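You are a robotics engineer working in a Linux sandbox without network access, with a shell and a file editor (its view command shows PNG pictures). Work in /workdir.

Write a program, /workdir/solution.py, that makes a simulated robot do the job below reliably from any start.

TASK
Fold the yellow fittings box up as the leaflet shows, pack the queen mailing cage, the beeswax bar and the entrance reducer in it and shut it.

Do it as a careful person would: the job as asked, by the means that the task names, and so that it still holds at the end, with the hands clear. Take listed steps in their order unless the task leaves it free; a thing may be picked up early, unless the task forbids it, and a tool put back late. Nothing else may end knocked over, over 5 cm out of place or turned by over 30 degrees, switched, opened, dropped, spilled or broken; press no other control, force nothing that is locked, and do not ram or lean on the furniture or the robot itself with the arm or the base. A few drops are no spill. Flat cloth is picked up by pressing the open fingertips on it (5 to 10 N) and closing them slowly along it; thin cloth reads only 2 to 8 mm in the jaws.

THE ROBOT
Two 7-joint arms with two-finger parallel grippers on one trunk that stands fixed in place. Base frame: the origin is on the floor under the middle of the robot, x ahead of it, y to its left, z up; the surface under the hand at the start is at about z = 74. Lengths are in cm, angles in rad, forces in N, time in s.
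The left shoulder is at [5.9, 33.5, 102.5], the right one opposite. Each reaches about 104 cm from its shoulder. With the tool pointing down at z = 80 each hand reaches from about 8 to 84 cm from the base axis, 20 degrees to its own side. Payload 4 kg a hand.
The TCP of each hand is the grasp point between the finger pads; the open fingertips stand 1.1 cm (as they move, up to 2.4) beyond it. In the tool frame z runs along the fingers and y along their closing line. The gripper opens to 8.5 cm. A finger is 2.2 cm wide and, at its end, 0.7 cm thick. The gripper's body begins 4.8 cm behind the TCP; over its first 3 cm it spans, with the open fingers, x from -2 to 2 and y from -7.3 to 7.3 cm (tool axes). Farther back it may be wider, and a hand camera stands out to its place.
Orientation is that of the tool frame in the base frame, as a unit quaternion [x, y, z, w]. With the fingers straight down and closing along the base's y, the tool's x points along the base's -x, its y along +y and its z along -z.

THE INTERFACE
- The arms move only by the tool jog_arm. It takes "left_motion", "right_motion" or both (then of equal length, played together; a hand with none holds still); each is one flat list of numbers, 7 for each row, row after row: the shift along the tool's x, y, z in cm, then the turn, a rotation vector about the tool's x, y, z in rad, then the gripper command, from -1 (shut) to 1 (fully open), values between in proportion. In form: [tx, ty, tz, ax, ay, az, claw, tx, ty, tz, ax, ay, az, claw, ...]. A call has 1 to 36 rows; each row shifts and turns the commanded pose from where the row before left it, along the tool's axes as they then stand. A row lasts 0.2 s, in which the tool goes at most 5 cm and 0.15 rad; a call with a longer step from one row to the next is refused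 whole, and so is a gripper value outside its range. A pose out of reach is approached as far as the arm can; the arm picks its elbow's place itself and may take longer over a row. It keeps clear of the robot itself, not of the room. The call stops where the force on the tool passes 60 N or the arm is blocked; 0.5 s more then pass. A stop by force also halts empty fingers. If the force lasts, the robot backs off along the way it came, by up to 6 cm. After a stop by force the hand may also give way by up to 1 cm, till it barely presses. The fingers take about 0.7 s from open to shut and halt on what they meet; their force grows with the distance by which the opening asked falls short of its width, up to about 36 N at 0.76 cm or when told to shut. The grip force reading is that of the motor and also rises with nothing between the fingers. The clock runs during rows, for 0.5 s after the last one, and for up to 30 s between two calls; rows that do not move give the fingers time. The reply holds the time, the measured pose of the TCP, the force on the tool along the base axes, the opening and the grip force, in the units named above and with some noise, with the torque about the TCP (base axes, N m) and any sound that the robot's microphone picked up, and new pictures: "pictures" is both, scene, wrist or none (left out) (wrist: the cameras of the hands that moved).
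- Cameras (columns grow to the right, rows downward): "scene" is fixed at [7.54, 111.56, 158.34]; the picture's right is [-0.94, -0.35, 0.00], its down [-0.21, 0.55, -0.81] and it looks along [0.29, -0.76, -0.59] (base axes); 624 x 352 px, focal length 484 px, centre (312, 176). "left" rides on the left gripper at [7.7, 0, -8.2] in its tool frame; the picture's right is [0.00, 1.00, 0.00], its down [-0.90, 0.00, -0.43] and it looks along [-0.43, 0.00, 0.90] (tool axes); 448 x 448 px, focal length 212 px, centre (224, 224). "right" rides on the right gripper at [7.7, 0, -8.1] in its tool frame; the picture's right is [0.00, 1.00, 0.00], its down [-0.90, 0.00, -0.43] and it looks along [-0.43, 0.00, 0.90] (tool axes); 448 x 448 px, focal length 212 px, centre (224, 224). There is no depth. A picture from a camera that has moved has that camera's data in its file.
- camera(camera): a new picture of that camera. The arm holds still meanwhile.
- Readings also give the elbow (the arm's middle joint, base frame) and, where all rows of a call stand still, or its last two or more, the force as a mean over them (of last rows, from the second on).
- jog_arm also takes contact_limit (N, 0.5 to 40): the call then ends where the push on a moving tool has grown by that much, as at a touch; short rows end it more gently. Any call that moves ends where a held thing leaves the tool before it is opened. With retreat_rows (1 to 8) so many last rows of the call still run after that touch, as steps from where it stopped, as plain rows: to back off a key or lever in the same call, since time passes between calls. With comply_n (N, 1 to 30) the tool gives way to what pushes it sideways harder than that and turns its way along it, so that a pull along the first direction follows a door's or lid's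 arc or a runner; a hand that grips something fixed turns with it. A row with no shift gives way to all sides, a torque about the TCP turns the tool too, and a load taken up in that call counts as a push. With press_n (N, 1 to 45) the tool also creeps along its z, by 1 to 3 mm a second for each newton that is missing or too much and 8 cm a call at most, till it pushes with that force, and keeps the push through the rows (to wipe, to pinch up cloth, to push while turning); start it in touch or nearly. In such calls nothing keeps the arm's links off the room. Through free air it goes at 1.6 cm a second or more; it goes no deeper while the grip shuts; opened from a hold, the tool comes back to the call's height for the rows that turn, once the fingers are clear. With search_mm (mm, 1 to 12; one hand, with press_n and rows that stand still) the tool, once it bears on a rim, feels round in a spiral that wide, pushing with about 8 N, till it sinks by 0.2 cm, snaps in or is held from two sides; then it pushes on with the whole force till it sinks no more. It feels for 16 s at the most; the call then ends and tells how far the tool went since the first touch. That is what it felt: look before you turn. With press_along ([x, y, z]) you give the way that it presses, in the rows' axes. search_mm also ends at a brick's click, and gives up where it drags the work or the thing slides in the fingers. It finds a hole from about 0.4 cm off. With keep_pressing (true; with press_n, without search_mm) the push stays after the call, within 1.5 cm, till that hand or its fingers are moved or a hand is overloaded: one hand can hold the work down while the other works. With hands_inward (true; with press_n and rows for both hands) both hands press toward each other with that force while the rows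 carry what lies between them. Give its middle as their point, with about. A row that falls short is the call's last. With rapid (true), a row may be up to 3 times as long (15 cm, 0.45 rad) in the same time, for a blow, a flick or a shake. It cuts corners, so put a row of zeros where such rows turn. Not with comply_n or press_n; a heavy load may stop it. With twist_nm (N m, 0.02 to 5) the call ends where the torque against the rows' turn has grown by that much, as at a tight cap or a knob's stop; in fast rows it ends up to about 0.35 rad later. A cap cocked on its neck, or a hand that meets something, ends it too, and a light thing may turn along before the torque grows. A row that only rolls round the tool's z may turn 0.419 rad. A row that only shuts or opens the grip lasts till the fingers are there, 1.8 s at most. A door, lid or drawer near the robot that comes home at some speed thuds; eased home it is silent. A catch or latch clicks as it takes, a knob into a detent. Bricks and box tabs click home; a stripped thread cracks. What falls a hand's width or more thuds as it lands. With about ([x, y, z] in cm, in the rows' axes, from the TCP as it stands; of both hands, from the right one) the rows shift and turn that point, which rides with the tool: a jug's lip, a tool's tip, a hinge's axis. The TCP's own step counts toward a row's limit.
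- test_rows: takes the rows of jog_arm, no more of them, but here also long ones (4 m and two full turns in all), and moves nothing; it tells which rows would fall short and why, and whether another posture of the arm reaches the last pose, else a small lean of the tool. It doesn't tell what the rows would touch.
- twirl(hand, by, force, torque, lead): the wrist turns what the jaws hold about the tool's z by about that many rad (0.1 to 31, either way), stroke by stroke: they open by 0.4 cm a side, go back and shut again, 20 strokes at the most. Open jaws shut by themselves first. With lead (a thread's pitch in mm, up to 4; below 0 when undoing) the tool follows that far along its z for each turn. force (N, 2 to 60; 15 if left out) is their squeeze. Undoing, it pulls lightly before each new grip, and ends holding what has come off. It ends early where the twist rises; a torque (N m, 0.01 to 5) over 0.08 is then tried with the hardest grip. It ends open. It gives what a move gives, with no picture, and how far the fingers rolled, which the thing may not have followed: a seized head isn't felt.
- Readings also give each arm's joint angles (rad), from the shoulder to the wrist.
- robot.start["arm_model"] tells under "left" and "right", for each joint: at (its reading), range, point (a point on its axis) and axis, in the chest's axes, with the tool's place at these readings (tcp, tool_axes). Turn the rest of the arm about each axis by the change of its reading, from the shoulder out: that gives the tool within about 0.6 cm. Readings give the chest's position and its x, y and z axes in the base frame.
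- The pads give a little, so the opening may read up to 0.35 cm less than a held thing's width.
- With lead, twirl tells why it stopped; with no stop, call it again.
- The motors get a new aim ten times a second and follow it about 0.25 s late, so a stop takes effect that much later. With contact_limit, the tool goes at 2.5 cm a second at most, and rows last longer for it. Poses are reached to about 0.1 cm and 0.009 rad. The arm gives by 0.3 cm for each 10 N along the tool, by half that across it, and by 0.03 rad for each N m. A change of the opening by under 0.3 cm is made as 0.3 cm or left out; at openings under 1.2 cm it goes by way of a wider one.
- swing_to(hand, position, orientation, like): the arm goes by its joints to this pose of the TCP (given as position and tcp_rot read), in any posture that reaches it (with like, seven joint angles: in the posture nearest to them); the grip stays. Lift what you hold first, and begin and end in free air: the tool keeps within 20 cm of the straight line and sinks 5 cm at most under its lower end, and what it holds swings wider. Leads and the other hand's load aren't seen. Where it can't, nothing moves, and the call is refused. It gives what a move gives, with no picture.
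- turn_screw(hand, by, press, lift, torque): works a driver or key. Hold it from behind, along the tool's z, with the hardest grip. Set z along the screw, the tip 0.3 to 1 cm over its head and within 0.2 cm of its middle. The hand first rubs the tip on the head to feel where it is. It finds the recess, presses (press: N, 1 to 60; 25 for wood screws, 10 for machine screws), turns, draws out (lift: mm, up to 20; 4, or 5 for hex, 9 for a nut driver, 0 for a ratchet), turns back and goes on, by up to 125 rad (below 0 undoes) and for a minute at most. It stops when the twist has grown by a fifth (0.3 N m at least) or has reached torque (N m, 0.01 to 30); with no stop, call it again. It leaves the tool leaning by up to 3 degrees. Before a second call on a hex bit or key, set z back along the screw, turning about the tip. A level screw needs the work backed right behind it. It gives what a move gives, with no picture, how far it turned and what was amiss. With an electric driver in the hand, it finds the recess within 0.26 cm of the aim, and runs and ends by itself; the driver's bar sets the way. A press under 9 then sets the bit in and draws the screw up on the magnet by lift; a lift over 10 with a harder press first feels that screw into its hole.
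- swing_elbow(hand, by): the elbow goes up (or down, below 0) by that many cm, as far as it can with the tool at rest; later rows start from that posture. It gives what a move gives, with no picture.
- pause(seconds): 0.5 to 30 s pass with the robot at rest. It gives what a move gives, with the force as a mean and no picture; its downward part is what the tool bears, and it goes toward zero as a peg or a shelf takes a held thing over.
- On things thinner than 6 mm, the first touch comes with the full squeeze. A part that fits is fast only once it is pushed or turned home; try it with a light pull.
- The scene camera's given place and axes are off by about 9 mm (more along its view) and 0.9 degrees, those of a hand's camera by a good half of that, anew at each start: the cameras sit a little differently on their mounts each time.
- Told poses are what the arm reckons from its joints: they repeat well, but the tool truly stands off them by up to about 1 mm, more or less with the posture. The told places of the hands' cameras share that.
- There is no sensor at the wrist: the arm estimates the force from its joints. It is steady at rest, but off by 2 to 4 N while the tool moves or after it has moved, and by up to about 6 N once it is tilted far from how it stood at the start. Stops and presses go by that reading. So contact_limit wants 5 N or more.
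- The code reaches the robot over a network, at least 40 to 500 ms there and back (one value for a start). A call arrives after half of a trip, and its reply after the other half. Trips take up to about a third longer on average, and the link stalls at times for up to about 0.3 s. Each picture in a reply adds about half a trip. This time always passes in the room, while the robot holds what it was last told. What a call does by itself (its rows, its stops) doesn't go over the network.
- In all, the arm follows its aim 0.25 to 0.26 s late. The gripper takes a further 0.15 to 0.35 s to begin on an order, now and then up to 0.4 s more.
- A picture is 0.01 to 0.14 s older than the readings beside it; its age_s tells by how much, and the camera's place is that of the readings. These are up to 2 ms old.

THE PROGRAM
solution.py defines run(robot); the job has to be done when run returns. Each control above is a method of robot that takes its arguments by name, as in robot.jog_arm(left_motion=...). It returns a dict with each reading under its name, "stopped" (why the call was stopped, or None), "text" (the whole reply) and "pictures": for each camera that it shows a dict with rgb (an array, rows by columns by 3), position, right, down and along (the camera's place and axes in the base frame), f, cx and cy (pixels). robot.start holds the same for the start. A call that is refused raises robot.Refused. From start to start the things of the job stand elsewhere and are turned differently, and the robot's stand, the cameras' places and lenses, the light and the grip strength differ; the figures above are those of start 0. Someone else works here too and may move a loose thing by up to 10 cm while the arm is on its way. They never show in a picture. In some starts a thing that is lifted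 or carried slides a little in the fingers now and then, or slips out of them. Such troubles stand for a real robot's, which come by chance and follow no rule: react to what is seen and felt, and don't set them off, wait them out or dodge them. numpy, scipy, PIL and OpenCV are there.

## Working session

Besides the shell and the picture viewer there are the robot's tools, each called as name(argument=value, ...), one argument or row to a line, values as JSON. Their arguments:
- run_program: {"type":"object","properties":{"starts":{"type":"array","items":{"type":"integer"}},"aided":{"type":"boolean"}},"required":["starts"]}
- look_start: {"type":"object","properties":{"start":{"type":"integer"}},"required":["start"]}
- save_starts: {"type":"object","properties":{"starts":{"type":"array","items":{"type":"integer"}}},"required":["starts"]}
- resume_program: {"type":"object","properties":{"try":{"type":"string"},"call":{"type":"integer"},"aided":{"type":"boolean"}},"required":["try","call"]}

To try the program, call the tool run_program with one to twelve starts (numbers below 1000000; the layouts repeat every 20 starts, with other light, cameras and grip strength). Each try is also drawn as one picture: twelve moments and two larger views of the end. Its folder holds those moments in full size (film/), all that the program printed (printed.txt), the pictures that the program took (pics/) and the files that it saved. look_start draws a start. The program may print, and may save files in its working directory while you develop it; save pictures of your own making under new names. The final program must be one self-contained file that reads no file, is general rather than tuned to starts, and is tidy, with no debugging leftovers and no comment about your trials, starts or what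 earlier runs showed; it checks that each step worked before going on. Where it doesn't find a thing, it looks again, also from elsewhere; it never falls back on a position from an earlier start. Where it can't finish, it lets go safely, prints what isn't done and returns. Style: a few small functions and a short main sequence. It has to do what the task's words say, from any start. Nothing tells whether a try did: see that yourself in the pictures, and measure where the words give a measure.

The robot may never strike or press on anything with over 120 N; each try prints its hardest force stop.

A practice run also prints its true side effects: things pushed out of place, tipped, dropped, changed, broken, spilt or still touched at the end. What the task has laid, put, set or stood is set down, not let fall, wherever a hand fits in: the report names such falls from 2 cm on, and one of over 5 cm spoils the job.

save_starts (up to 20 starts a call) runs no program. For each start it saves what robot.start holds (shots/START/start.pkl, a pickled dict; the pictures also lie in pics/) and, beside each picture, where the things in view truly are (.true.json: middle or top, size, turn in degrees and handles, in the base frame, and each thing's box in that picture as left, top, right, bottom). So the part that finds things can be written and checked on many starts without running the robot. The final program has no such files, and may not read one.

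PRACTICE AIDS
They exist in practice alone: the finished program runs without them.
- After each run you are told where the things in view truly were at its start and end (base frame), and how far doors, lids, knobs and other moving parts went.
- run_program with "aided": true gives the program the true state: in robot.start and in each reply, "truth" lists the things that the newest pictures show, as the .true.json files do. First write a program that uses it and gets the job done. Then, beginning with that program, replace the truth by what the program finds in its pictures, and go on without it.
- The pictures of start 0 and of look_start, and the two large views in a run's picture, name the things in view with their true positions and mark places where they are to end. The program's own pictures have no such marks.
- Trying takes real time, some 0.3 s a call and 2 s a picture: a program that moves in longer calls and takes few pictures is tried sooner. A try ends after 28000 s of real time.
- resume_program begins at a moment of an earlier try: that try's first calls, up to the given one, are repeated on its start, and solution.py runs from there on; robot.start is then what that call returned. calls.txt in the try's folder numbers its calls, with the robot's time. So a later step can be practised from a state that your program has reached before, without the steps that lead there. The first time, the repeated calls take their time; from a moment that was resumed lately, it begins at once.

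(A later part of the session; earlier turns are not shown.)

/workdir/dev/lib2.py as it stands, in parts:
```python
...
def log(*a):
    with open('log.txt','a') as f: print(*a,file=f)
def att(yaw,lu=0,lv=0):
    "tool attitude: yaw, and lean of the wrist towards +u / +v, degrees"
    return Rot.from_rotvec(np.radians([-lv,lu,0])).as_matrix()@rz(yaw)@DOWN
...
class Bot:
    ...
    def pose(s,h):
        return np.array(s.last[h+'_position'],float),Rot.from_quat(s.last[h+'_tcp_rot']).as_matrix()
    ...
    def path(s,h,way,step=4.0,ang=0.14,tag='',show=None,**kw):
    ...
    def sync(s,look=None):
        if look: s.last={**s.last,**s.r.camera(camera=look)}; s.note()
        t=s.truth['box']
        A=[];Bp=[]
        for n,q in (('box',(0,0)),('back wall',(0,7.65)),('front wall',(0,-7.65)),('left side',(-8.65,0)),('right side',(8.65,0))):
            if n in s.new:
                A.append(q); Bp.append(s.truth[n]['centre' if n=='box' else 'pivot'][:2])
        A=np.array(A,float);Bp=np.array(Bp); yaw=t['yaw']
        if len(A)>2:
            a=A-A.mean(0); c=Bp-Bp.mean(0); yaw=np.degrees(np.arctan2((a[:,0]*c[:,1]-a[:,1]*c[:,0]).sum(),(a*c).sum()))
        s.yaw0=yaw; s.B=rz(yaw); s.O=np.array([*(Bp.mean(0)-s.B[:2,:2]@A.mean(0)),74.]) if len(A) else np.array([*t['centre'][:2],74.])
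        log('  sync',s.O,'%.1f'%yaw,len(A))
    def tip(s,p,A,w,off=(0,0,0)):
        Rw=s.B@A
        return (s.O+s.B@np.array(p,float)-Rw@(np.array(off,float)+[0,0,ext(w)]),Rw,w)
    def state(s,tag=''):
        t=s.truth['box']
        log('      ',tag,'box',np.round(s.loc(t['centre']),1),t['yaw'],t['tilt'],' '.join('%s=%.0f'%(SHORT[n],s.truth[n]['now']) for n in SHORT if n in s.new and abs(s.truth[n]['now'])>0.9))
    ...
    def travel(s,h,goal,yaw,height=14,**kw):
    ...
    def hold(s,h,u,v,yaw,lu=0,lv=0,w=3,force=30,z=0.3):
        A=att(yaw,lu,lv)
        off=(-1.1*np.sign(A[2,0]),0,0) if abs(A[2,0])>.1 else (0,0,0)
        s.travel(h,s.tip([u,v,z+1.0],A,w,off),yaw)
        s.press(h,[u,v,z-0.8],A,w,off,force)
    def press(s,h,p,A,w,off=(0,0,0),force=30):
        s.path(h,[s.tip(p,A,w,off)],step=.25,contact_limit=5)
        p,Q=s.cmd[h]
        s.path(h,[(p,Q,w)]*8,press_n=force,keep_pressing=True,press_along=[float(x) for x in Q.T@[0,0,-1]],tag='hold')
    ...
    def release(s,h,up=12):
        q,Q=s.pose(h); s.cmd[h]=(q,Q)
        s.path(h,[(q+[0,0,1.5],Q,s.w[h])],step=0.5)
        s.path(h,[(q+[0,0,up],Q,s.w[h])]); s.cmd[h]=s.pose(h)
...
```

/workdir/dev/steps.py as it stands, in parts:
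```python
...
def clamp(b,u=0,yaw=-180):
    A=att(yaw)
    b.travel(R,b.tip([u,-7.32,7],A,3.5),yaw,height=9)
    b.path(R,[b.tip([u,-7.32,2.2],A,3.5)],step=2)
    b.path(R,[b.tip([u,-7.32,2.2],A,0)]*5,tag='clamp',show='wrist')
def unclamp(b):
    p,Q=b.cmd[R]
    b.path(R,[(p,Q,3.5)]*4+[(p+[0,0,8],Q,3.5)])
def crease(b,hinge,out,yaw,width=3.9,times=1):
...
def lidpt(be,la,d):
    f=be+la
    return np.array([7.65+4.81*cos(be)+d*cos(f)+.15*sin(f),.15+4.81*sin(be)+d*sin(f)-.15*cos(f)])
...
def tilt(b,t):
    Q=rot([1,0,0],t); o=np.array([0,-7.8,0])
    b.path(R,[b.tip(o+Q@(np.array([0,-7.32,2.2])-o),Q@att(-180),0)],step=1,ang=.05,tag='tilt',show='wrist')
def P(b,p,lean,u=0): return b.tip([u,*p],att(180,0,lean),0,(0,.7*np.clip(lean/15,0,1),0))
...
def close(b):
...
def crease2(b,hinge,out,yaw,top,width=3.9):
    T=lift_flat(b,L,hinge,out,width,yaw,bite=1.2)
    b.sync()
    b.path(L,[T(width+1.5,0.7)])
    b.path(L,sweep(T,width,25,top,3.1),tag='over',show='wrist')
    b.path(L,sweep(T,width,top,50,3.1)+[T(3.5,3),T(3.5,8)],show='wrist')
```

```bash
cd /workdir; dev/l | sed 's/nS=.*IW=9.//; s/elb.*//' | grep -v sync | tail -48
```

```text
23 lift l tip [11.1  20.57  3.55] err [0.7  0.26 0.54] 0.019 F [9.4 3.7 3.7] w 3.04  
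        box [-0.2  0.2  0.2] 0.0 0 nS=90 fS=90 nBE=84 fBE=85 IW=89 FL=96 fW=27
26 over l tip [ 7.89 20.36  2.92] err [0.23 0.06 0.14] 0.007 F [ 4.8  0.4 -1.4] w 3.0  
        box [0.  0.1 0.2] 0.0 0 nS=90 fS=90 nBE=84 fBE=85 WT=90 FL=96 fW=122
        box [0.  0.1 0.2] 0.0 0 nS=90 fS=90 nBE=84 fBE=85 IW=89 FL=96 fW=62
34 hold r tip [ 3.18 17.66  0.76] err [ 0.15  0.16 -0.15] 0.021 F [ -3.3 -10.5  29.7] w 4.85  
36 table l tip [-14.06  20.22   0.08] err [0. 0. 0.] 0.006 F [-3.   1.8 -1.5] w 3.0 touch 
37 bite l tip [-12.76  20.57   0.07] err [-0.72  0.25 -0.01] 0.016 F [-15.5   3.8   1.1] w 3.0  
38 lift l tip [-11.22  20.6    3.14] err [-0.82  0.28  0.15] 0.016 F [-16.7   3.6   8.7] w 3.04  
        box [0.8 0.3 0.2] 0.0 0 nS=89 fS=89 nBE=84 fBE=85 FW=89 WT=90 FL=96 nW=25 fW=62
41 over l tip [-7.86 20.46  2.83] err [-0.21  0.15  0.05] 0.006 F [-5.6  1.8  0.3] w 3.0  
        box [0.  0.  0.2] 0.0 0 nS=89 fS=89 nBE=84 fBE=85 FW=89 WT=90 FL=96 nW=120 fW=62
        box [0.  0.  0.2] 0.0 0 nS=89 fS=89 nBE=84 fBE=85 WT=90 IW=89 FL=96 nW=61 fW=62
50 clamp r tip [-0.04 -7.31  2.19] err [-0.04 -0.    0.01] 0.005 F [ 0.8 -1.3  0.3] w 0.97  
        box [-0.   0.1  0.2] 0.0 0  FL=96
MARK 50
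51 behind l tip [-0.07 31.62  1.04] err [-0.07  0.17 -0.02] 0.004 F [-0.5  2.5  0.4] w 0.0  
52 tilt r tip [-0.05 -7.78  2.23] err [-0.05 -0.03  0.  ] 0.004 F [ 1.2 -0.7  0.1] w 0.97  
        box [ 0.1 -0.2  1.6] -1.0 11 nS=89 fS=89 fFE=90 nBE=84 fBE=85 FW=90 WT=90 FL=96 nW=61 fW=62
53 under l tip [ 0.07 25.    1.1 ] err [0.07 0.04 0.05] 0.006 F [-1.7  2.8 -0.3] w 0.0  
        box [ 0.1 -0.2  1.6] -1.0 10 nS=89 fS=89 fFE=90 nBE=84 fBE=85 FW=90 WT=90 BW=-1 FL=96 fW=62
54 tilt r tip [-0.05 -7.35  2.21] err [-0.06 -0.03  0.03] 0.004 F [ 2.  -0.7 -0.1] w 0.97  
        box [-0.   0.   0.2] -1.0 0 nS=89 fS=89 fFE=90 nBE=84 fBE=85 FW=90 WT=90 BW=7 LID=6 FL=96 fW=62
55 up l tip [ 0.05  7.45 14.26] err [ 0.05  0.07 -0.11] 0.007 F [-0.2  3.7  0.9] w 0.0  
        box [-0.   0.   0.2] -1.0 0 nS=89 fS=89 fFE=90 nBE=89 fBE=89 FW=90 WT=90 BW=86 LID=10 FL=96 fW=62
56 back l tip [-0.01 19.94 10.67] err [-0.01 -0.1  -0.05] 0.006 F [-0.5  3.8  1.2] w 0.0  
        box [-0.   0.   0.2] -1.0 0  BW=44 LID=2 FL=96 fW=62
60 hold r tip [ 0.06 -7.11  5.39] err [ 0.06  0.11 -0.05] 0.011 F [-0.4 -2.  15.5] w 5.11  
MARK 60
61 30 l tip [ 0.07  3.82 12.33] err [ 0.07 -0.05 -0.09] 0.006 F [-2.4  4.4 -0.9] w 0.0  
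        box [ 0.  -0.1  0.2] 0.0 0  BW=90 LID=28 FL=96 nW=61 fW=62
62 90,50 l tip [ 0.08  1.6  10.54] err [ 0.08  0.1  -0.02] 0.008 F [-0.   6.7  3.2] w 0.0  
        box [ 0.  -0.1  0.2] -1.0 1 fS=89 nBE=95 fBE=94 FW=90 WT=88 IW=91 BW=91 LID=47 FL=96 nW=51 fW=51
63 90,65 l tip [0.09 0.28 8.63] err [ 0.08  0.03 -0.09] 0.008 F [-0.9  8.2  2.1] w 0.0  
        box [ 0.  -0.1  0.2] -1.0 0 fS=89 nBE=107 fBE=107 FW=90 WT=88 IW=91 BW=91 LID=63 FL=96 nW=22 fW=22
64 90,73 l tip [ 0.12 -0.37  7.59] err [ 0.11  0.07 -0.06] 0.005 F [-0.8  6.   2.5] w 0.0  
        box [ 0.  -0.1  0.1] -1.0 0  BW=91 LID=71 FL=110 nW=12 fW=12
65 90,80 l tip [ 0.11 -0.83  6.73] err [0.1  0.11 0.08] 0.008 F [-0.8  6.7  4.1] w 0.0  
        box [ 0.  -0.1  0.1] -1.0 0  BW=91 LID=78 FL=117 nW=3 fW=3
        box [ 0.  -0.2  0.1] -1.0 0 nS=89 fS=89 nBE=94 fBE=94 FW=89 WT=88 BW=91 LID=78 FL=97 nW=3 fW=3
68 90,86 l tip [ 0.11 -1.4   5.94] err [ 0.11 -0.07  0.2 ] 0.005 F [-3.5  2.9  3.8] w 0.0  
        box [ 0.  -0.6  0.1] -1.0 0 nS=89 fS=89 fFE=90 fBE=92 FW=89 WT=88 BW=91 LID=84 FL=96 nW=-7 fW=-7
69 90,91 l tip [ 0.13 -1.46  5.19] err [ 0.13 -0.11  0.24] 0.002 F [-3.5  1.   5.7] w 0.0  
        box [ 0.  -0.6  0.1] -1.0 0  BW=90 LID=89 FL=96 nW=-17 fW=-17
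70 90,95 l tip [ 0.14 -1.46  5.09] err [ 0.14 -0.13  0.76] 0.000 F [-7.4  1.5 23.1] w 0.0  
        box [ 0.  -0.6  0.1] -1.0 0  BW=90 LID=90 FL=96 nW=-18 fW=-18
        box [-0.  -0.   0.1] -1.0 0  BW=88 LID=78 FL=96 nW=4 fW=4
        box [-0.  -0.   0.1] -1.0 0  LID=50 FL=96 nW=4 fW=4
```

```bash
cd /workdir; grep MARK runs/036_start4/log.txt; sed -n 98,125p runs/036_start4/calls.txt | tr '\n' ';'; sed -i 's/s.last={\*\*s.last,\*\*s.r.camera(camera=look)}; s.note()/s.last={**s.last,**s.r.camera(camera=look)}; s.note(); s.n+=1/' dev/lib2.py;  dev/mk <<'E'
def run(robot):
    b=Bot(robot); b.sync(R); b.state(); b.w[R]=4.5
    crease2(b,(8.2,20.3),(1,0),180,154)
    b.travel(L,b.tip([0,32,12],att(0),3),0)
    b.release(R,3); b.hold(R,3,16.5,-90,0,-30,w=4.5); b.sync(R)
    crease2(b,(-8.2,20.3),(-1,0),0,155)
    b.travel(L,b.tip([0,36,12],att(180),3),180)
    b.release(R,6); b.travel(R,b.tip([0,-7.32,9],att(-180),3.5),-180); b.sync(R)
    clamp(b); b.sync(L); log('MARK',b.n)
    close(b)
E
```

```text
MARK 18
MARK 50
MARK 60
98 208.3 s jog_arm;99 211.1 s jog_arm;100 211.2 s camera;101 213.6 s jog_arm;102 215.2 s jog_arm;103 217.6 s jog_arm;104 217.8 s camera;105 222.4 s jog_arm;106 224.6 s jog_arm;107 226.8 s jog_arm;108 226.9 s camera;109 229.5 s jog_arm;110 231.3 s jog_arm;111 233.8 s jog_arm;112 235.8 s jog_arm;113 237.8 s jog_arm;114 238.6 s jog_arm;115 244.1 s jog_arm;116 245.2 s jog_arm;117 248.1 s jog_arm;118 251.8 s jog_arm;119 253.0 s jog_arm;120 257.7 s jog_arm;121 262.0 s jog_arm;122 262.8 s jog_arm;123 264.4 s jog_arm;124 266.3 s jog_arm;125 268.3 s jog_arm;
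```

resume_program(
  try="036_start4",
  call=120,
  aided=true,
)

```text
start 4: the program ran to its end; ended at 389 s after 62 calls; force stops 2, the hardest at 66 N; side effects: none; picture: runs/037_start4/film.png
truly, at the start (base frame, cm): yellow fittings box middle [47.4, 15.6, 74.1], turned -6.0 degrees; queen mailing cage middle [33.2, -6.2, 75.0], turned -26.0 degrees; yellow fittings box inside top [47.5, 15.8, 74.3], turned -6.0 degrees; beeswax bar middle [46.7, -16.1, 74.9], turned -89.0 degrees; entrance reducer middle [60.6, -15.0, 74.9], turned -58.0 degrees; yellow fittings box back wall middle [48.4, 25.6, 74.1], turned to -0.0 degrees (shut 90.0, open 0.0); yellow fittings box right back ear middle [59.4, 24.5, 74.1], turned to 0.0 degrees (shut 90.0, open 0.0); yellow fittings box lid middle [49.4, 35.1, 74.1], turned to 0.0 degrees (shut 90.0, open 0.0); yellow fittings box right lid wing middle [59.4, 34.5, 74.1], turned to 0.0 degrees (shut 90.0, open 0.0); fittings box leaflet middle [75.2, 34.6, 87.3], turned -77.0 degrees; yellow fittings box right side middle [58.5, 14.5, 74.1], turned to 0.0 degrees (shut 90.0, open 0.0); yellow fittings box left back ear middle [37.4, 26.7, 74.1], turned to 0.0 degrees (shut 90.0, open 0.0); yellow fittings box left lid wing middle [39.4, 36.4, 74.1], turned to 0.0 degrees (shut 90.0, open 0.0); yellow fittings box lid flap middle [50.3, 44.2, 74.1], turned to 0.0 degrees (shut 90.0, open 0.0); yellow fittings box inner wall middle [45.9, 0.2, 74.1], turned to 0.0 degrees (shut 90.0, open 0.0); yellow fittings box left side middle [36.4, 16.7, 74.1], turned to 0.0 degrees (shut 90.0, open 0.0)
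truly, at the end (base frame, cm): yellow fittings box middle [43.9, -3.7, 74.1], turned 0.0 degrees; queen mailing cage middle [31.7, -9.0, 75.0], turned -58.0 degrees; yellow fittings box inside top [44.0, -3.5, 74.3], turned 0.0 degrees; beeswax bar middle [46.7, -16.1, 74.9], turned -89.0 degrees; entrance reducer middle [60.6, -15.0, 74.9], turned -58.0 degrees; yellow fittings box lid flap middle [44.0, 11.6, 91.8], turned to 77.6 degrees (shut 90.0, open 0.0); yellow fittings box lid middle [44.0, 10.3, 84.1], turned to 21.6 degrees (shut 90.0, open 0.0); yellow fittings box left lid wing middle [35.3, 8.8, 85.1], turned to 75.4 degrees (shut 90.0, open 0.0); yellow fittings box right lid wing middle [52.7, 8.8, 85.1], turned to 75.2 degrees (shut 90.0, open 0.0); yellow fittings box back wall middle [44.0, 5.7, 75.9], turned to 44.7 degrees (shut 90.0, open 0.0); yellow fittings box left back ear middle [38.0, 3.9, 76.6], turned to 85.5 degrees (shut 90.0, open 0.0); yellow fittings box right back ear middle [50.0, 3.8, 76.6], turned to 85.5 degrees (shut 90.0, open 0.0); yellow fittings box left side middle [35.3, -3.7, 76.6], turned to 89.0 degrees (shut 90.0, open 0.0); yellow fittings box right side middle [52.6, -3.7, 76.6], turned to 89.0 degrees (shut 90.0, open 0.0); yellow fittings box wall top middle [43.9, -11.0, 79.0], turned to 86.3 degrees (shut 90.0, open 0.0); yellow fittings box front wall middle [43.9, -11.4, 76.6], turned to 89.4 degrees (shut 90.0, open 0.0)
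truly, parts that move: yellow fittings box back wall turns from 90 (shut) to 0 (open) degrees: -0 at the start, -1.2 to 90.7 on the way, 44.7 at the end; yellow fittings box right back ear turns from 90 (shut) to 0 (open) degrees: 0 at the start, 0 to 89.3 on the way, 85.5 at the end; yellow fittings box lid turns from 90 (shut) to 0 (open) degrees: 0 at the start, -0.2 to 41.7 on the way, 21.6 at the end; yellow fittings box right lid wing turns from 90 (shut) to 0 (open) degrees: 0 at the start, 0 to 150.6 on the way, 75.2 at the end; yellow fittings box right side turns from 90 (shut) to 0 (open) degrees: 0 at the start, 0 to 89.5 on the way, 89 at the end; yellow fittings box left back ear turns from 90 (shut) to 0 (open) degrees: 0 at the start, 0 to 94.5 on the way, 85.5 at the end; yellow fittings box left lid wing turns from 90 (shut) to 0 (open) degrees: 0 at the start, 0 to 151.4 on the way, 75.4 at the end; yellow fittings box lid flap turns from 90 (shut) to 0 (open) degrees: 0 at the start, 0 to 172 on the way, 77.6 at the end
```

```bash
cd /workdir; dev/l | sed 's/nS=.*IW=9.//; s/elb.*//' | grep -v sync | tail -22
```

```text
MARK 46
47 30 l tip [-0.16  3.84 12.31] err [-0.15 -0.03 -0.11] 0.010 F [-0.3  4.7  0.5] w 0.0  
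        box [ 0.  -0.   0.2] 0.0 0  BW=90 LID=28 FL=96 nW=78 fW=78
48 90,50 l tip [ 0.03  1.9  10.98] err [0.03 0.38 0.43] 0.017 F [-2.8 13.1 15. ] w 0.0  
        box [ 0.2 -0.5  0.1] -1.0 0  BW=91 LID=42 FL=96 nW=77 fW=77
   STOP stopped in row 4 (left hand): the force on the tool passed its limit at 66 N (the readings are from after the stop); the commanded pose is now the measured one
49 90,65 l tip [ 0.08  1.83 10.92] err [0. 0. 0.] 0.000 F [-2.9  5.3  4.1] w 0.36 touch 
        box [ 0.4 -1.   0.2] -1.0 0  BW=91 LID=41 FL=96 nW=77 fW=76
   STOP stopped in row 6 (left hand): the force on the tool passed its limit at 66 N (the readings are from after the stop); the commanded pose is now the measured one
50 90,73 l tip [ 0.77  0.26 10.22] err [0. 0. 0.] 0.000 F [-2.1  1.5 -1. ] w 0.0 touch 
        box [  0.5 -11.2   0.1] -1.0 0  BW=70 LID=27 FL=96 nW=75 fW=75
51 90,80 l tip [ 0.08 -0.87  6.66] err [0.07 0.08 0.01] 0.006 F [-0.7  2.4  0.6] w 0.0  
        box [  0.5 -16.2   0.2] 0.0 0  BW=61 LID=29 FL=65 nW=75 fW=75
        box [  0.6 -18.3   0.1] 0.0 0 nS=89 fS=89 nBE=87 fBE=87 FW=89 WT=86 BW=57 LID=24 FL=77 nW=75 fW=75
53 90,86 l tip [ 0.11 -1.23  5.78] err [0.09 0.08 0.04] 0.009 F [-0.6  1.4 -0.6] w 0.0  
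        box [  0.6 -18.9   0.1] 0.0 0 nS=89 fS=89 nBE=87 fBE=87 FW=89 WT=86 BW=57 LID=26 FL=78 nW=75 fW=75
54 90,91 l tip [ 0.05 -1.21  4.92] err [ 0.04  0.13 -0.03] 0.007 F [-0.1  1.8  0.1] w 0.0  
        box [  0.6 -19.1   0.1] 0.0 0 nS=89 fS=89 nBE=87 fBE=87 FW=89 WT=86 BW=56 LID=26 FL=78 nW=75 fW=75
55 90,95 l tip [ 0.07 -1.2   4.32] err [ 0.05  0.12 -0.01] 0.009 F [-0.4  1.4  0.1] w 0.0  
        box [  0.6 -19.3   0.1] 0.0 0 nS=89 fS=89 nBE=87 fBE=87 FW=89 WT=86 BW=56 LID=25 FL=78 nW=75 fW=75
        box [-0.   0.   0.1] 0.0 0 nS=89 fS=89 nBE=87 fBE=87 FW=89 WT=86 BW=56 LID=25 FL=78 nW=75 fW=75
        box [-0.  -0.   0.1] 0.0 0 nS=89 fS=89 nBE=86 fBE=86 FW=89 WT=86 BW=45 LID=22 FL=78 nW=75 fW=75
```

```bash
cd /workdir; cat >> dev/steps.py <<'E'
def ledge2(b,u=-3,lean=45,force=15):
    A=att(-180,0,-lean); k=np.sign(A[1,1]); off=(0,0,0)
    b.travel(R,b.tip([u,-7.8,6.6],A,0),-180,height=10)
    b.press(R,[u,-7.8,4.2],A,0,off,force)
def straddle(b,la,w,tau,u=3,a0=8,be=90):
    A=att(180,0,180-be-la-tau); k=np.sign(A[1,1])
    return b.tip([u,*lidpt(be,la,a0)],A,w,(0,k*w/2,0))
def close1(b):
    b.travel(L,P(b,(31,1.6),50),180,height=14,tag='behind')
    tilt(b,11)
    b.path(L,[P(b,(24.5,1.6),50)],step=2,tag='under',show='wrist')
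    tilt(b,0)
    b.path(L,[P(b,lidpt(t,8,12.3),50) for t in range(10,61,10)]+[P(b,lidpt(75,8,11),50),P(b,lidpt(88,8,10),50)],step=2,tag='up',show='wrist')
    b.path(L,[P(b,lidpt(70,8,10),50),P(b,lidpt(55,8,11),50),P(b,lidpt(40,5,11.5),50),P(b,lidpt(40,5,11.5),50,3)],step=2,tag='back',show='wrist')
    unclamp(b); b.sync(R)
def close2(b):
    ledge2(b); b.sync(R); log('MARK',b.n)
    b.path(L,[P(b,lidpt(be,la,d),lean,3) for be,la,d,lean in ((60,8,11,50),(75,8,10,50),(90,10,8.5,50),(90,20,8.5,50),(90,30,8.5,50),(90,40,8.5,50))],step=2,tag='40',show='wrist')
    b.path(L,[straddle(b,45,0,0)]+[straddle(b,45,w,-3) for w in np.linspace(0,8.4,9)]+[straddle(b,45,8.4,-3)]*2,tag='open',show='both')
    b.path(L,[straddle(b,52,8.4,5),straddle(b,58,8.4,17)],step=1,tag='58',show='both')
    b.path(L,[straddle(b,58,w,t) for w,t in zip(np.linspace(8.4,6.2,7),np.linspace(17,26,7))]+[straddle(b,58,6.2,26)]*2,tag='tuck',show='both')
    for la in (65,70,75,78): b.path(L,[straddle(b,la,6.2,26)]*3,step=.6,tag='%d'%la,show='wrist')
    b.path(L,[straddle(b,78,w,t) for w,t in zip(np.linspace(6.2,7.4,4),np.linspace(26,18,4))]+[straddle(b,80,7.4,8)],tag='let',show='both')
    q,Q=b.pose(R); b.cmd[R]=(q,Q); b.path(R,[(q-Q[:,2]*8,Q,0)],step=1,show='wrist')
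    b.path(L,[straddle(b,86,7.4,-2),straddle(b,91,7.4,-8),straddle(b,94,7.4,-11)],step=.5,tag='shut',show='wrist')
    b.release(L,3); b.sync(R); b.state()
    b.release(L,12); b.sync(L); b.state(); b.r.pause(seconds=30); b.sync('scene'); b.state()
E
dev/mk <<'E'
def run(robot):
    b=Bot(robot); b.sync(R); b.state(); b.w[R]=4.5
    crease2(b,(0,26.75),(0,1),270,108)
    crease(b,(8.2,20.3),(1,0),180)
    b.travel(L,b.tip([0,32,12],att(0),3),0)
    b.release(R,3); b.hold(R,3,16.5,-90,0,-30,w=4.5); b.sync(R)
    crease(b,(-8.2,20.3),(-1,0),0)
    b.travel(L,b.tip([0,36,12],att(180),3),180)
    b.release(R,6); b.travel(R,b.tip([0,-7.32,9],att(-180),3.5),-180); b.sync(R)
    clamp(b); b.sync(L); log('MARK',b.n)
    close1(b); log('MARK',b.n); close2(b)
E
```

```text
(no output)
```

resume_program(
  try="036_start4",
  call=108,
  aided=true,
)

```text
start 4: the program ran to its end; ended at 408 s after 75 calls; force stops 0; side effects: none; picture: runs/038_start4/film.png
truly, at the start (base frame, cm): yellow fittings box middle [47.4, 15.6, 74.1], turned -6.0 degrees; queen mailing cage middle [33.2, -6.2, 75.0], turned -26.0 degrees; yellow fittings box inside top [47.5, 15.8, 74.3], turned -6.0 degrees; beeswax bar middle [46.7, -16.1, 74.9], turned -89.0 degrees; entrance reducer middle [60.6, -15.0, 74.9], turned -58.0 degrees; yellow fittings box back wall middle [48.4, 25.6, 74.1], turned to -0.0 degrees (shut 90.0, open 0.0); yellow fittings box right back ear middle [59.4, 24.5, 74.1], turned to 0.0 degrees (shut 90.0, open 0.0); yellow fittings box lid middle [49.4, 35.1, 74.1], turned to 0.0 degrees (shut 90.0, open 0.0); yellow fittings box right lid wing middle [59.4, 34.5, 74.1], turned to 0.0 degrees (shut 90.0, open 0.0); fittings box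 leaflet middle [75.2, 34.6, 87.3], turned -77.0 degrees; yellow fittings box right side middle [58.5, 14.5, 74.1], turned to 0.0 degrees (shut 90.0, open 0.0); yellow fittings box left back ear middle [37.4, 26.7, 74.1], turned to 0.0 degrees (shut 90.0, open 0.0); yellow fittings box left lid wing middle [39.4, 36.4, 74.1], turned to 0.0 degrees (shut 90.0, open 0.0); yellow fittings box lid flap middle [50.3, 44.2, 74.1], turned to 0.0 degrees (shut 90.0, open 0.0); yellow fittings box inner wall middle [45.9, 0.2, 74.1], turned to 0.0 degrees (shut 90.0, open 0.0); yellow fittings box left side middle [36.4, 16.7, 74.1], turned to 0.0 degrees (shut 90.0, open 0.0)
truly, at the end (base frame, cm): yellow fittings box middle [44.0, 16.5, 74.1], turned -6.0 degrees; queen mailing cage middle [33.2, -6.2, 75.0], turned -26.0 degrees; yellow fittings box inside top [44.0, 16.6, 74.3], turned -6.0 degrees; beeswax bar middle [46.7, -16.1, 74.9], turned -89.0 degrees; entrance reducer middle [60.6, -15.0, 74.9], turned -58.0 degrees; yellow fittings box wall top middle [43.3, 9.1, 79.0], turned to 87.3 degrees (shut 90.0, open 0.0); yellow fittings box front wall middle [43.3, 8.8, 76.6], turned to 89.4 degrees (shut 90.0, open 0.0); yellow fittings box lid flap middle [44.6, 22.7, 93.0], turned to 43.6 degrees (shut 90.0, open 0.0); yellow fittings box inner wall middle [43.3, 9.5, 76.6], turned to 91.8 degrees (shut 90.0, open 0.0); yellow fittings box right lid wing middle [52.9, 23.0, 84.8], turned to 91.3 degrees (shut 90.0, open 0.0); yellow fittings box lid middle [44.9, 25.7, 84.9], turned to 50.5 degrees (shut 90.0, open 0.0); yellow fittings box left side middle [35.4, 17.3, 76.6], turned to 89.4 degrees (shut 90.0, open 0.0); yellow fittings box left lid wing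 middle [36.6, 24.6, 84.8], turned to 91.0 degrees (shut 90.0, open 0.0); yellow fittings box right side middle [52.6, 15.6, 76.6], turned to 89.4 degrees (shut 90.0, open 0.0); yellow fittings box right back ear middle [50.7, 23.3, 76.6], turned to 86.6 degrees (shut 90.0, open 0.0); yellow fittings box back wall middle [44.9, 25.6, 76.0], turned to 51.0 degrees (shut 90.0, open 0.0)
truly, parts that move: yellow fittings box back wall turns from 90 (shut) to 0 (open) degrees: -0 at the start, -0.2 to 90.5 on the way, 51 at the end; yellow fittings box right back ear turns from 90 (shut) to 0 (open) degrees: 0 at the start, 0 to 90.1 on the way, 86.6 at the end; yellow fittings box lid turns from 90 (shut) to 0 (open) degrees: 0 at the start, -0.3 to 87.1 on the way, 50.5 at the end; yellow fittings box right lid wing turns from 90 (shut) to 0 (open) degrees: 0 at the start, 0 to 172 on the way, 91.3 at the end; yellow fittings box right side turns from 90 (shut) to 0 (open) degrees: 0 at the start, 0 to 89.5 on the way, 89.4 at the end; yellow fittings box left back ear turns from 90 (shut) to 0 (open) degrees: 0 at the start, 0 to 90 on the way, 89.8 at the end; yellow fittings box left lid wing turns from 90 (shut) to 0 (open) degrees: 0 at the start, 0 to 172 on the way, 91 at the end; yellow fittings box lid flap turns from 90 (shut) to 0 (open) degrees: 0 at the start, 0 to 104.8 on the way, 43.6 at the end
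```

```bash
cd /workdir; dev/l | sed 's/nS=.*IW=9.//' | grep -v sync | tail -42; grep MARK $(ls -dt runs/* | head -1)/log.txt
```

```text
        box [-0.  -0.   0.2] 0.0 0 nS=89 fS=89 nBE=84 fBE=85 WT=90 IW=89 FL=52 nW=91 fW=92
43 clamp r tip [-0.02 -7.31  2.18] err [-0.02  0.01  0.  ] 0.002 F [ 0.7 -1.7 -0.4] w 0.97  elb [ 15.   4. 121.]
        box [-0.   0.1  0.2] 0.0 0  FL=52
MARK 44
45 behind l tip [-0.   31.41  1.08] err [-0.01 -0.04  0.02] 0.006 F [-2.2  1.4  0.5] w 0.0  elb [ 17.  72. 114.]
46 tilt r tip [-0.01 -7.76  2.2 ] err [-0.01 -0.01 -0.03] 0.006 F [ 0.1 -0.6 -0.4] w 0.97  elb [ 16.   1. 125.]
        box [ 0.1 -0.2  1.6] 0.0 11 nS=89 fS=89 fFE=90 nBE=84 fBE=85 FW=90 WT=90 FL=52 nW=91 fW=91
47 under l tip [ 0.04 24.91  1.11] err [ 0.03 -0.04  0.05] 0.006 F [-0.7  5.9 -0.9] w 0.0  elb [ 18.  71. 115.]
        box [ 0.1 -0.2  1.5] 0.0 10 nS=89 fS=89 fFE=90 nBE=84 fBE=85 FW=90 WT=90 FL=71 nW=91 fW=91
48 tilt r tip [-0.03 -7.29  2.2 ] err [-0.03  0.02  0.02] 0.009 F [ 0.5 -1.9  0.3] w 0.97  elb [ 15.   4. 121.]
        box [0.1 0.1 0.3] 0.0 1 nS=89 fS=89 fFE=90 nBE=84 fBE=85 FW=90 WT=90 LID=8 FL=62 nW=91 fW=91
49 up l tip [ 0.13  7.32 14.42] err [ 0.13 -0.05  0.04] 0.005 F [-1.   5.1  0.3] w 0.0  elb [ 21.  64. 127.]
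        box [0.1 0.  0.2] 0.0 0 nS=89 fS=89 fFE=90 fBE=89 FW=90 WT=89 BW=87 LID=9 FL=52 nW=91 fW=91
50 back l tip [ 3.08 19.98 10.64] err [ 0.08 -0.04 -0.1 ] 0.005 F [-1.9  4.1 -1.4] w 0.0  elb [ 20.  68. 122.]
        box [0.1 0.  0.2] 0.0 0  LID=2 FL=52 nW=91 fW=91
MARK 52
55 hold r tip [-2.99 -7.75  1.72] err [-0.04  0.04 -3.12] 0.004 F [1.1 0.5 1.1] w 0.0  elb [ 28.  -6. 127.]
MARK 56
57 40 l tip [ 3.09  2.72 11.06] err [ 0.09 -0.03  0.02] 0.006 F [-0.1  6.   2.4] w 0.0  elb [ 27.  62. 124.]
        box [ 0.4 -0.3  0.2] -5.0 0  BW=90 LID=37 FL=52 nW=91 fW=91
58 open l tip [ 3.13 -0.69 13.89] err [0.14 0.   0.03] 0.005 F [-1.4  5.5 -1.2] w 8.47  elb [ 29.  58. 127.]
        box [ 0.5 -0.3  0.4] -7.0 2  BW=90 LID=42 FL=52 nW=91 fW=91
59 58 l tip [ 3.21 -3.1  10.46] err [0.21 0.01 0.02] 0.011 F [ 0.1  2.  -1.2] w 8.47  elb [ 30.  37. 137.]
        box [ 0.8 -0.1  0.1] -7.0 0  BW=90 LID=58 FL=57 nW=91 fW=91
60 tuck l tip [ 3.19 -2.19  9.69] err [ 0.19 -0.04  0.03] 0.006 F [-1.8  1.2 -1.4] w 6.23  elb [ 29.  33. 138.]
        box [0.6 2.  0.1] -4.0 0  BW=90 LID=63 FL=63 nW=91 fW=91
61 65 l tip [ 3.15 -2.7   8.5 ] err [ 0.15 -0.05  0.07] 0.005 F [-2.9  1.6 -0.3] w 6.23  elb [ 30.  29. 137.]
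        box [0.6 2.1 0.1] -3.0 0  BW=90 LID=69 FL=61 nW=91 fW=91
62 70 l tip [ 3.17 -2.96  7.56] err [ 0.18 -0.05  0.05] 0.009 F [-1.2  1.6 -0.7] w 6.23  elb [ 30.  26. 136.]
        box [0.6 2.2 0.1] -3.0 0  BW=90 LID=73 FL=60 nW=91 fW=91
63 75 l tip [ 3.14 -3.15  6.63] err [ 0.14 -0.05  0.04] 0.010 F [-1.8  0.9  0. ] w 6.23  elb [ 31.  23. 135.]
        box [0.6 2.3 0.1] -3.0 0  BW=90 LID=77 FL=58 nW=91 fW=91
64 78 l tip [ 3.15 -3.26  6.02] err [ 0.16 -0.1  -0.01] 0.008 F [-0.3  1.4  0. ] w 6.23  elb [ 32.  22. 134.]
        box [0.6 2.4 0.1] -3.0 0 nS=89 fS=89 fFE=90 nBE=90 fBE=90 FW=89 WT=88 BW=90 LID=80 FL=57 nW=91 fW=91
65 let l tip [ 3.1  -4.01  6.72] err [ 0.11 -0.11  0.08] 0.006 F [-0.8 -0.  -0.8] w 7.45  elb [ 31.  29. 136.]
        box [0.5 2.  0.1] -3.0 0  BW=90 LID=81 FL=53 nW=91 fW=91
        box [0.5 2.  0.1] -3.0 0  LID=82 FL=53 nW=91 fW=91
67 shut l tip [ 3.28 -3.92  5.33] err [0.28 0.06 0.19] 0.009 F [-2.3  4.2  6.1] w 7.81  elb [ 32.  31. 135.]
        box [0.7 1.1 0.1] -4.0 0  LID=87 FL=19 nW=91 fW=91
        box [-0.  -0.   0.1] -4.0 0  LID=79 FL=39 nW=91 fW=91
        box [-0.   0.   0.1] -6.0 0  BW=51 LID=50 FL=44 nW=91 fW=91
        box [-0.   0.   0.1] -6.0 0  BW=51 LID=50 FL=44 nW=91 fW=91
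MARK 44
MARK 52
MARK 56
```

```bash
cd /workdir; python3 - <<'E'
s=open('dev/steps.py').read()
a=s.index('def ledge2'); b=s.index('def straddle')
s=s[:a]+'''def ledge2(b,u=-3,lean=45,force=15,w=1.5):
    A=att(-180,0,-lean); k=np.sign(A[1,1]); off=(0,k*w/2,0)
    b.travel(R,b.tip([u,-7.4,6.0],A,w,off),-180,height=10)
    b.press(R,[u,-7.4,4.5],A,w,off,force)
'''+s[b:]
s=s.replace("[(q-Q[:,2]*8,Q,0)],step=1,show='wrist')\n    b.path(L,[straddle","[(q-Q[:,2]*8,Q,1.5)],step=1,show='wrist')\n    b.path(L,[straddle")
open('dev/steps.py','w').write(s)
E
dev/mk <<'E'
def run(robot):
    b=Bot(robot); b.sync(R); b.state(); b.w[L]=0
    close2(b)
E
```

```text
(no output)
```

resume_program(
  try="038_start4",
  call=160,
  aided=true,
)

```text
start 4: the program ran to its end; ended at 409 s after 24 calls; force stops 0; side effects: none; picture: runs/039_start4/film.png
truly, at the start (base frame, cm): yellow fittings box middle [47.4, 15.6, 74.1], turned -6.0 degrees; queen mailing cage middle [33.2, -6.2, 75.0], turned -26.0 degrees; yellow fittings box inside top [47.5, 15.8, 74.3], turned -6.0 degrees; beeswax bar middle [46.7, -16.1, 74.9], turned -89.0 degrees; entrance reducer middle [60.6, -15.0, 74.9], turned -58.0 degrees; yellow fittings box back wall middle [48.4, 25.6, 74.1], turned to -0.0 degrees (shut 90.0, open 0.0); yellow fittings box right back ear middle [59.4, 24.5, 74.1], turned to 0.0 degrees (shut 90.0, open 0.0); yellow fittings box lid middle [49.4, 35.1, 74.1], turned to 0.0 degrees (shut 90.0, open 0.0); yellow fittings box right lid wing middle [59.4, 34.5, 74.1], turned to 0.0 degrees (shut 90.0, open 0.0); fittings box leaflet middle [75.2, 34.6, 87.3], turned -77.0 degrees; yellow fittings box right side middle [58.5, 14.5, 74.1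], turned to 0.0 degrees (shut 90.0, open 0.0); yellow fittings box left back ear middle [37.4, 26.7, 74.1], turned to 0.0 degrees (shut 90.0, open 0.0); yellow fittings box left lid wing middle [39.4, 36.4, 74.1], turned to 0.0 degrees (shut 90.0, open 0.0); yellow fittings box lid flap middle [50.3, 44.2, 74.1], turned to 0.0 degrees (shut 90.0, open 0.0); yellow fittings box inner wall middle [45.9, 0.2, 74.1], turned to 0.0 degrees (shut 90.0, open 0.0); yellow fittings box left side middle [36.4, 16.7, 74.1], turned to 0.0 degrees (shut 90.0, open 0.0)
truly, at the end (base frame, cm): queen mailing cage middle [33.2, -6.2, 75.0], turned -26.0 degrees; yellow fittings box inside top [43.3, 16.4, 74.3], turned 0.0 degrees; beeswax bar middle [46.7, -16.1, 74.9], turned -89.0 degrees; entrance reducer middle [60.6, -15.0, 74.9], turned -58.0 degrees; yellow fittings box wall top middle [43.3, 8.9, 79.0], turned to 87.7 degrees (shut 90.0, open 0.0); yellow fittings box front wall middle [43.3, 8.6, 76.6], turned to 89.4 degrees (shut 90.0, open 0.0); yellow fittings box inner wall middle [43.3, 9.3, 76.6], turned to 91.5 degrees (shut 90.0, open 0.0); yellow fittings box lid middle [43.3, 17.0, 78.7], turned to 94.8 degrees (shut 90.0, open 0.0); yellow fittings box left side middle [34.6, 16.3, 76.6], turned to 89.6 degrees (shut 90.0, open 0.0); yellow fittings box right lid wing middle [51.5, 16.7, 76.8], turned to 89.7 degrees (shut 90.0, open 0.0); yellow fittings box right side middle [52.0, 16.2, 76.6], turned to 89.6 degrees (shut 90.0, open 0.0); yellow fittings box back wall middle [43.3, 24.0, 76.6], turned to 87.5 degrees (shut 90.0, open 0.0); fittings box leaflet middle [75.2, 34.6, 87.3], turned -77.0 degrees
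truly, parts that move: yellow fittings box back wall turns from 90 (shut) to 0 (open) degrees: -0 at the start, -1.9 to 90.5 on the way, 87.5 at the end; yellow fittings box right back ear turns from 90 (shut) to 0 (open) degrees: 0 at the start, 0 to 90.1 on the way, 89.3 at the end; yellow fittings box lid turns from 90 (shut) to 0 (open) degrees: 0 at the start, -0.3 to 94.8 on the way, 94.8 at the end; yellow fittings box right lid wing turns from 90 (shut) to 0 (open) degrees: 0 at the start, 0 to 172 on the way, 89.7 at the end; yellow fittings box right side turns from 90 (shut) to 0 (open) degrees: 0 at the start, 0 to 89.6 on the way, 89.6 at the end; yellow fittings box left back ear turns from 90 (shut) to 0 (open) degrees: 0 at the start, 0 to 89.4 on the way, 85.8 at the end; yellow fittings box left lid wing turns from 90 (shut) to 0 (open) degrees: 0 at the start, 0 to 172 on the way, 89.4 at the end; yellow fittings box lid flap turns from 90 (shut) to 0 (open) degrees: 0 at the start, 0 to 104.8 on the way, 84.8 at the end
```

```bash
cd /workdir; dev/l | sed 's/nS=.*IW=9.//' | grep -v sync | tail -42
```

```text
        box [ 0.  -0.   0.2] 0.0 0  BW=44 LID=2 FL=52 nW=91 fW=91
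4 hold r tip [-2.98 -7.83  4.37] err [ 0.01  0.1  -0.17] 0.018 F [-1.1 -3.8 14. ] w 1.63  elb [ 26.  -7. 128.]
MARK 5
6 40 l tip [ 2.98  2.84 11.15] err [-0.02  0.09  0.12] 0.004 F [-0.2  6.6  0.7] w 0.0  elb [ 27.  62. 124.]
        box [0.  0.1 0.1] 0.0 0  BW=90 LID=39 FL=52 nW=91 fW=91
7 open l tip [ 3.04 -0.66 13.94] err [0.04 0.05 0.1 ] 0.002 F [-2.5  6.4 -1.9] w 8.4  elb [ 29.  58. 127.]
        box [0.  0.1 0.1] 0.0 0  BW=90 LID=44 FL=52 nW=91 fW=91
8 58 l tip [ 3.   -3.13 10.54] err [-0.   -0.02  0.13] 0.005 F [-1.9  1.2  0.3] w 8.4  elb [ 29.  37. 137.]
        box [0.  0.1 0.1] 0.0 0  BW=90 LID=56 FL=57 nW=91 fW=91
9 tuck l tip [ 3.05 -2.23  9.89] err [ 0.05 -0.08  0.21] 0.006 F [-2.7 -2.8  1.3] w 6.33  elb [ 29.  32. 138.]
        box [0.  0.1 0.1] 0.0 0  BW=83 LID=66 FL=90 nW=91 fW=91
10 65 l tip [ 3.02 -2.74  8.62] err [ 0.02 -0.08  0.18] 0.010 F [ 0.2 -0.2  1.9] w 6.29  elb [ 30.  29. 137.]
        box [0.  0.1 0.1] 0.0 0  BW=85 LID=71 FL=93 nW=90 fW=90
11 70 l tip [ 3.02 -2.97  7.72] err [ 0.02 -0.06  0.18] 0.005 F [-0.2 -0.1  1.1] w 6.33  elb [ 30.  26. 136.]
        box [0.  0.1 0.1] 0.0 0  LID=75 FL=95 nW=90 fW=90
12 75 l tip [ 3.02 -3.19  6.74] err [ 0.01 -0.09  0.13] 0.007 F [-1.2 -1.6  1.5] w 6.33  elb [ 31.  23. 135.]
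        box [0.  0.1 0.1] 0.0 0  LID=80 FL=95 nW=90 fW=90
13 78 l tip [ 3.04 -3.29  6.13] err [ 0.03 -0.13  0.08] 0.002 F [-0.7 -3.   1.1] w 6.33  elb [ 31.  21. 134.]
        box [0.  0.1 0.1] 0.0 0  LID=82 FL=95 nW=89 fW=90
14 let l tip [ 2.99 -3.89  6.79] err [-0.02  0.01  0.15] 0.005 F [-0.9  3.6 -0.6] w 7.45  elb [ 31.  29. 136.]
        box [0.  0.1 0.1] 0.0 0  BW=86 LID=83 FL=93 nW=89 fW=90
        box [0.  0.1 0.1] 0.0 0  BW=86 LID=83 FL=92 fW=90
16 shut l tip [ 3.   -4.02  5.28] err [ 0.   -0.02  0.26] 0.006 F [-2.5  0.7  3.6] w 7.45  elb [ 32.  31. 135.]
        box [0.  0.1 0.1] 0.0 0  BW=88 LID=95 FL=85 fW=90
        box [-0.  -0.1  0.1] 0.0 0  BW=88 LID=95 FL=85 fW=90
        box [-0.  -0.1  0.1] 0.0 0  BW=88 LID=95 fW=90
        box [-0.  -0.1  0.1] 0.0 0  BW=88 LID=95 fW=90
```

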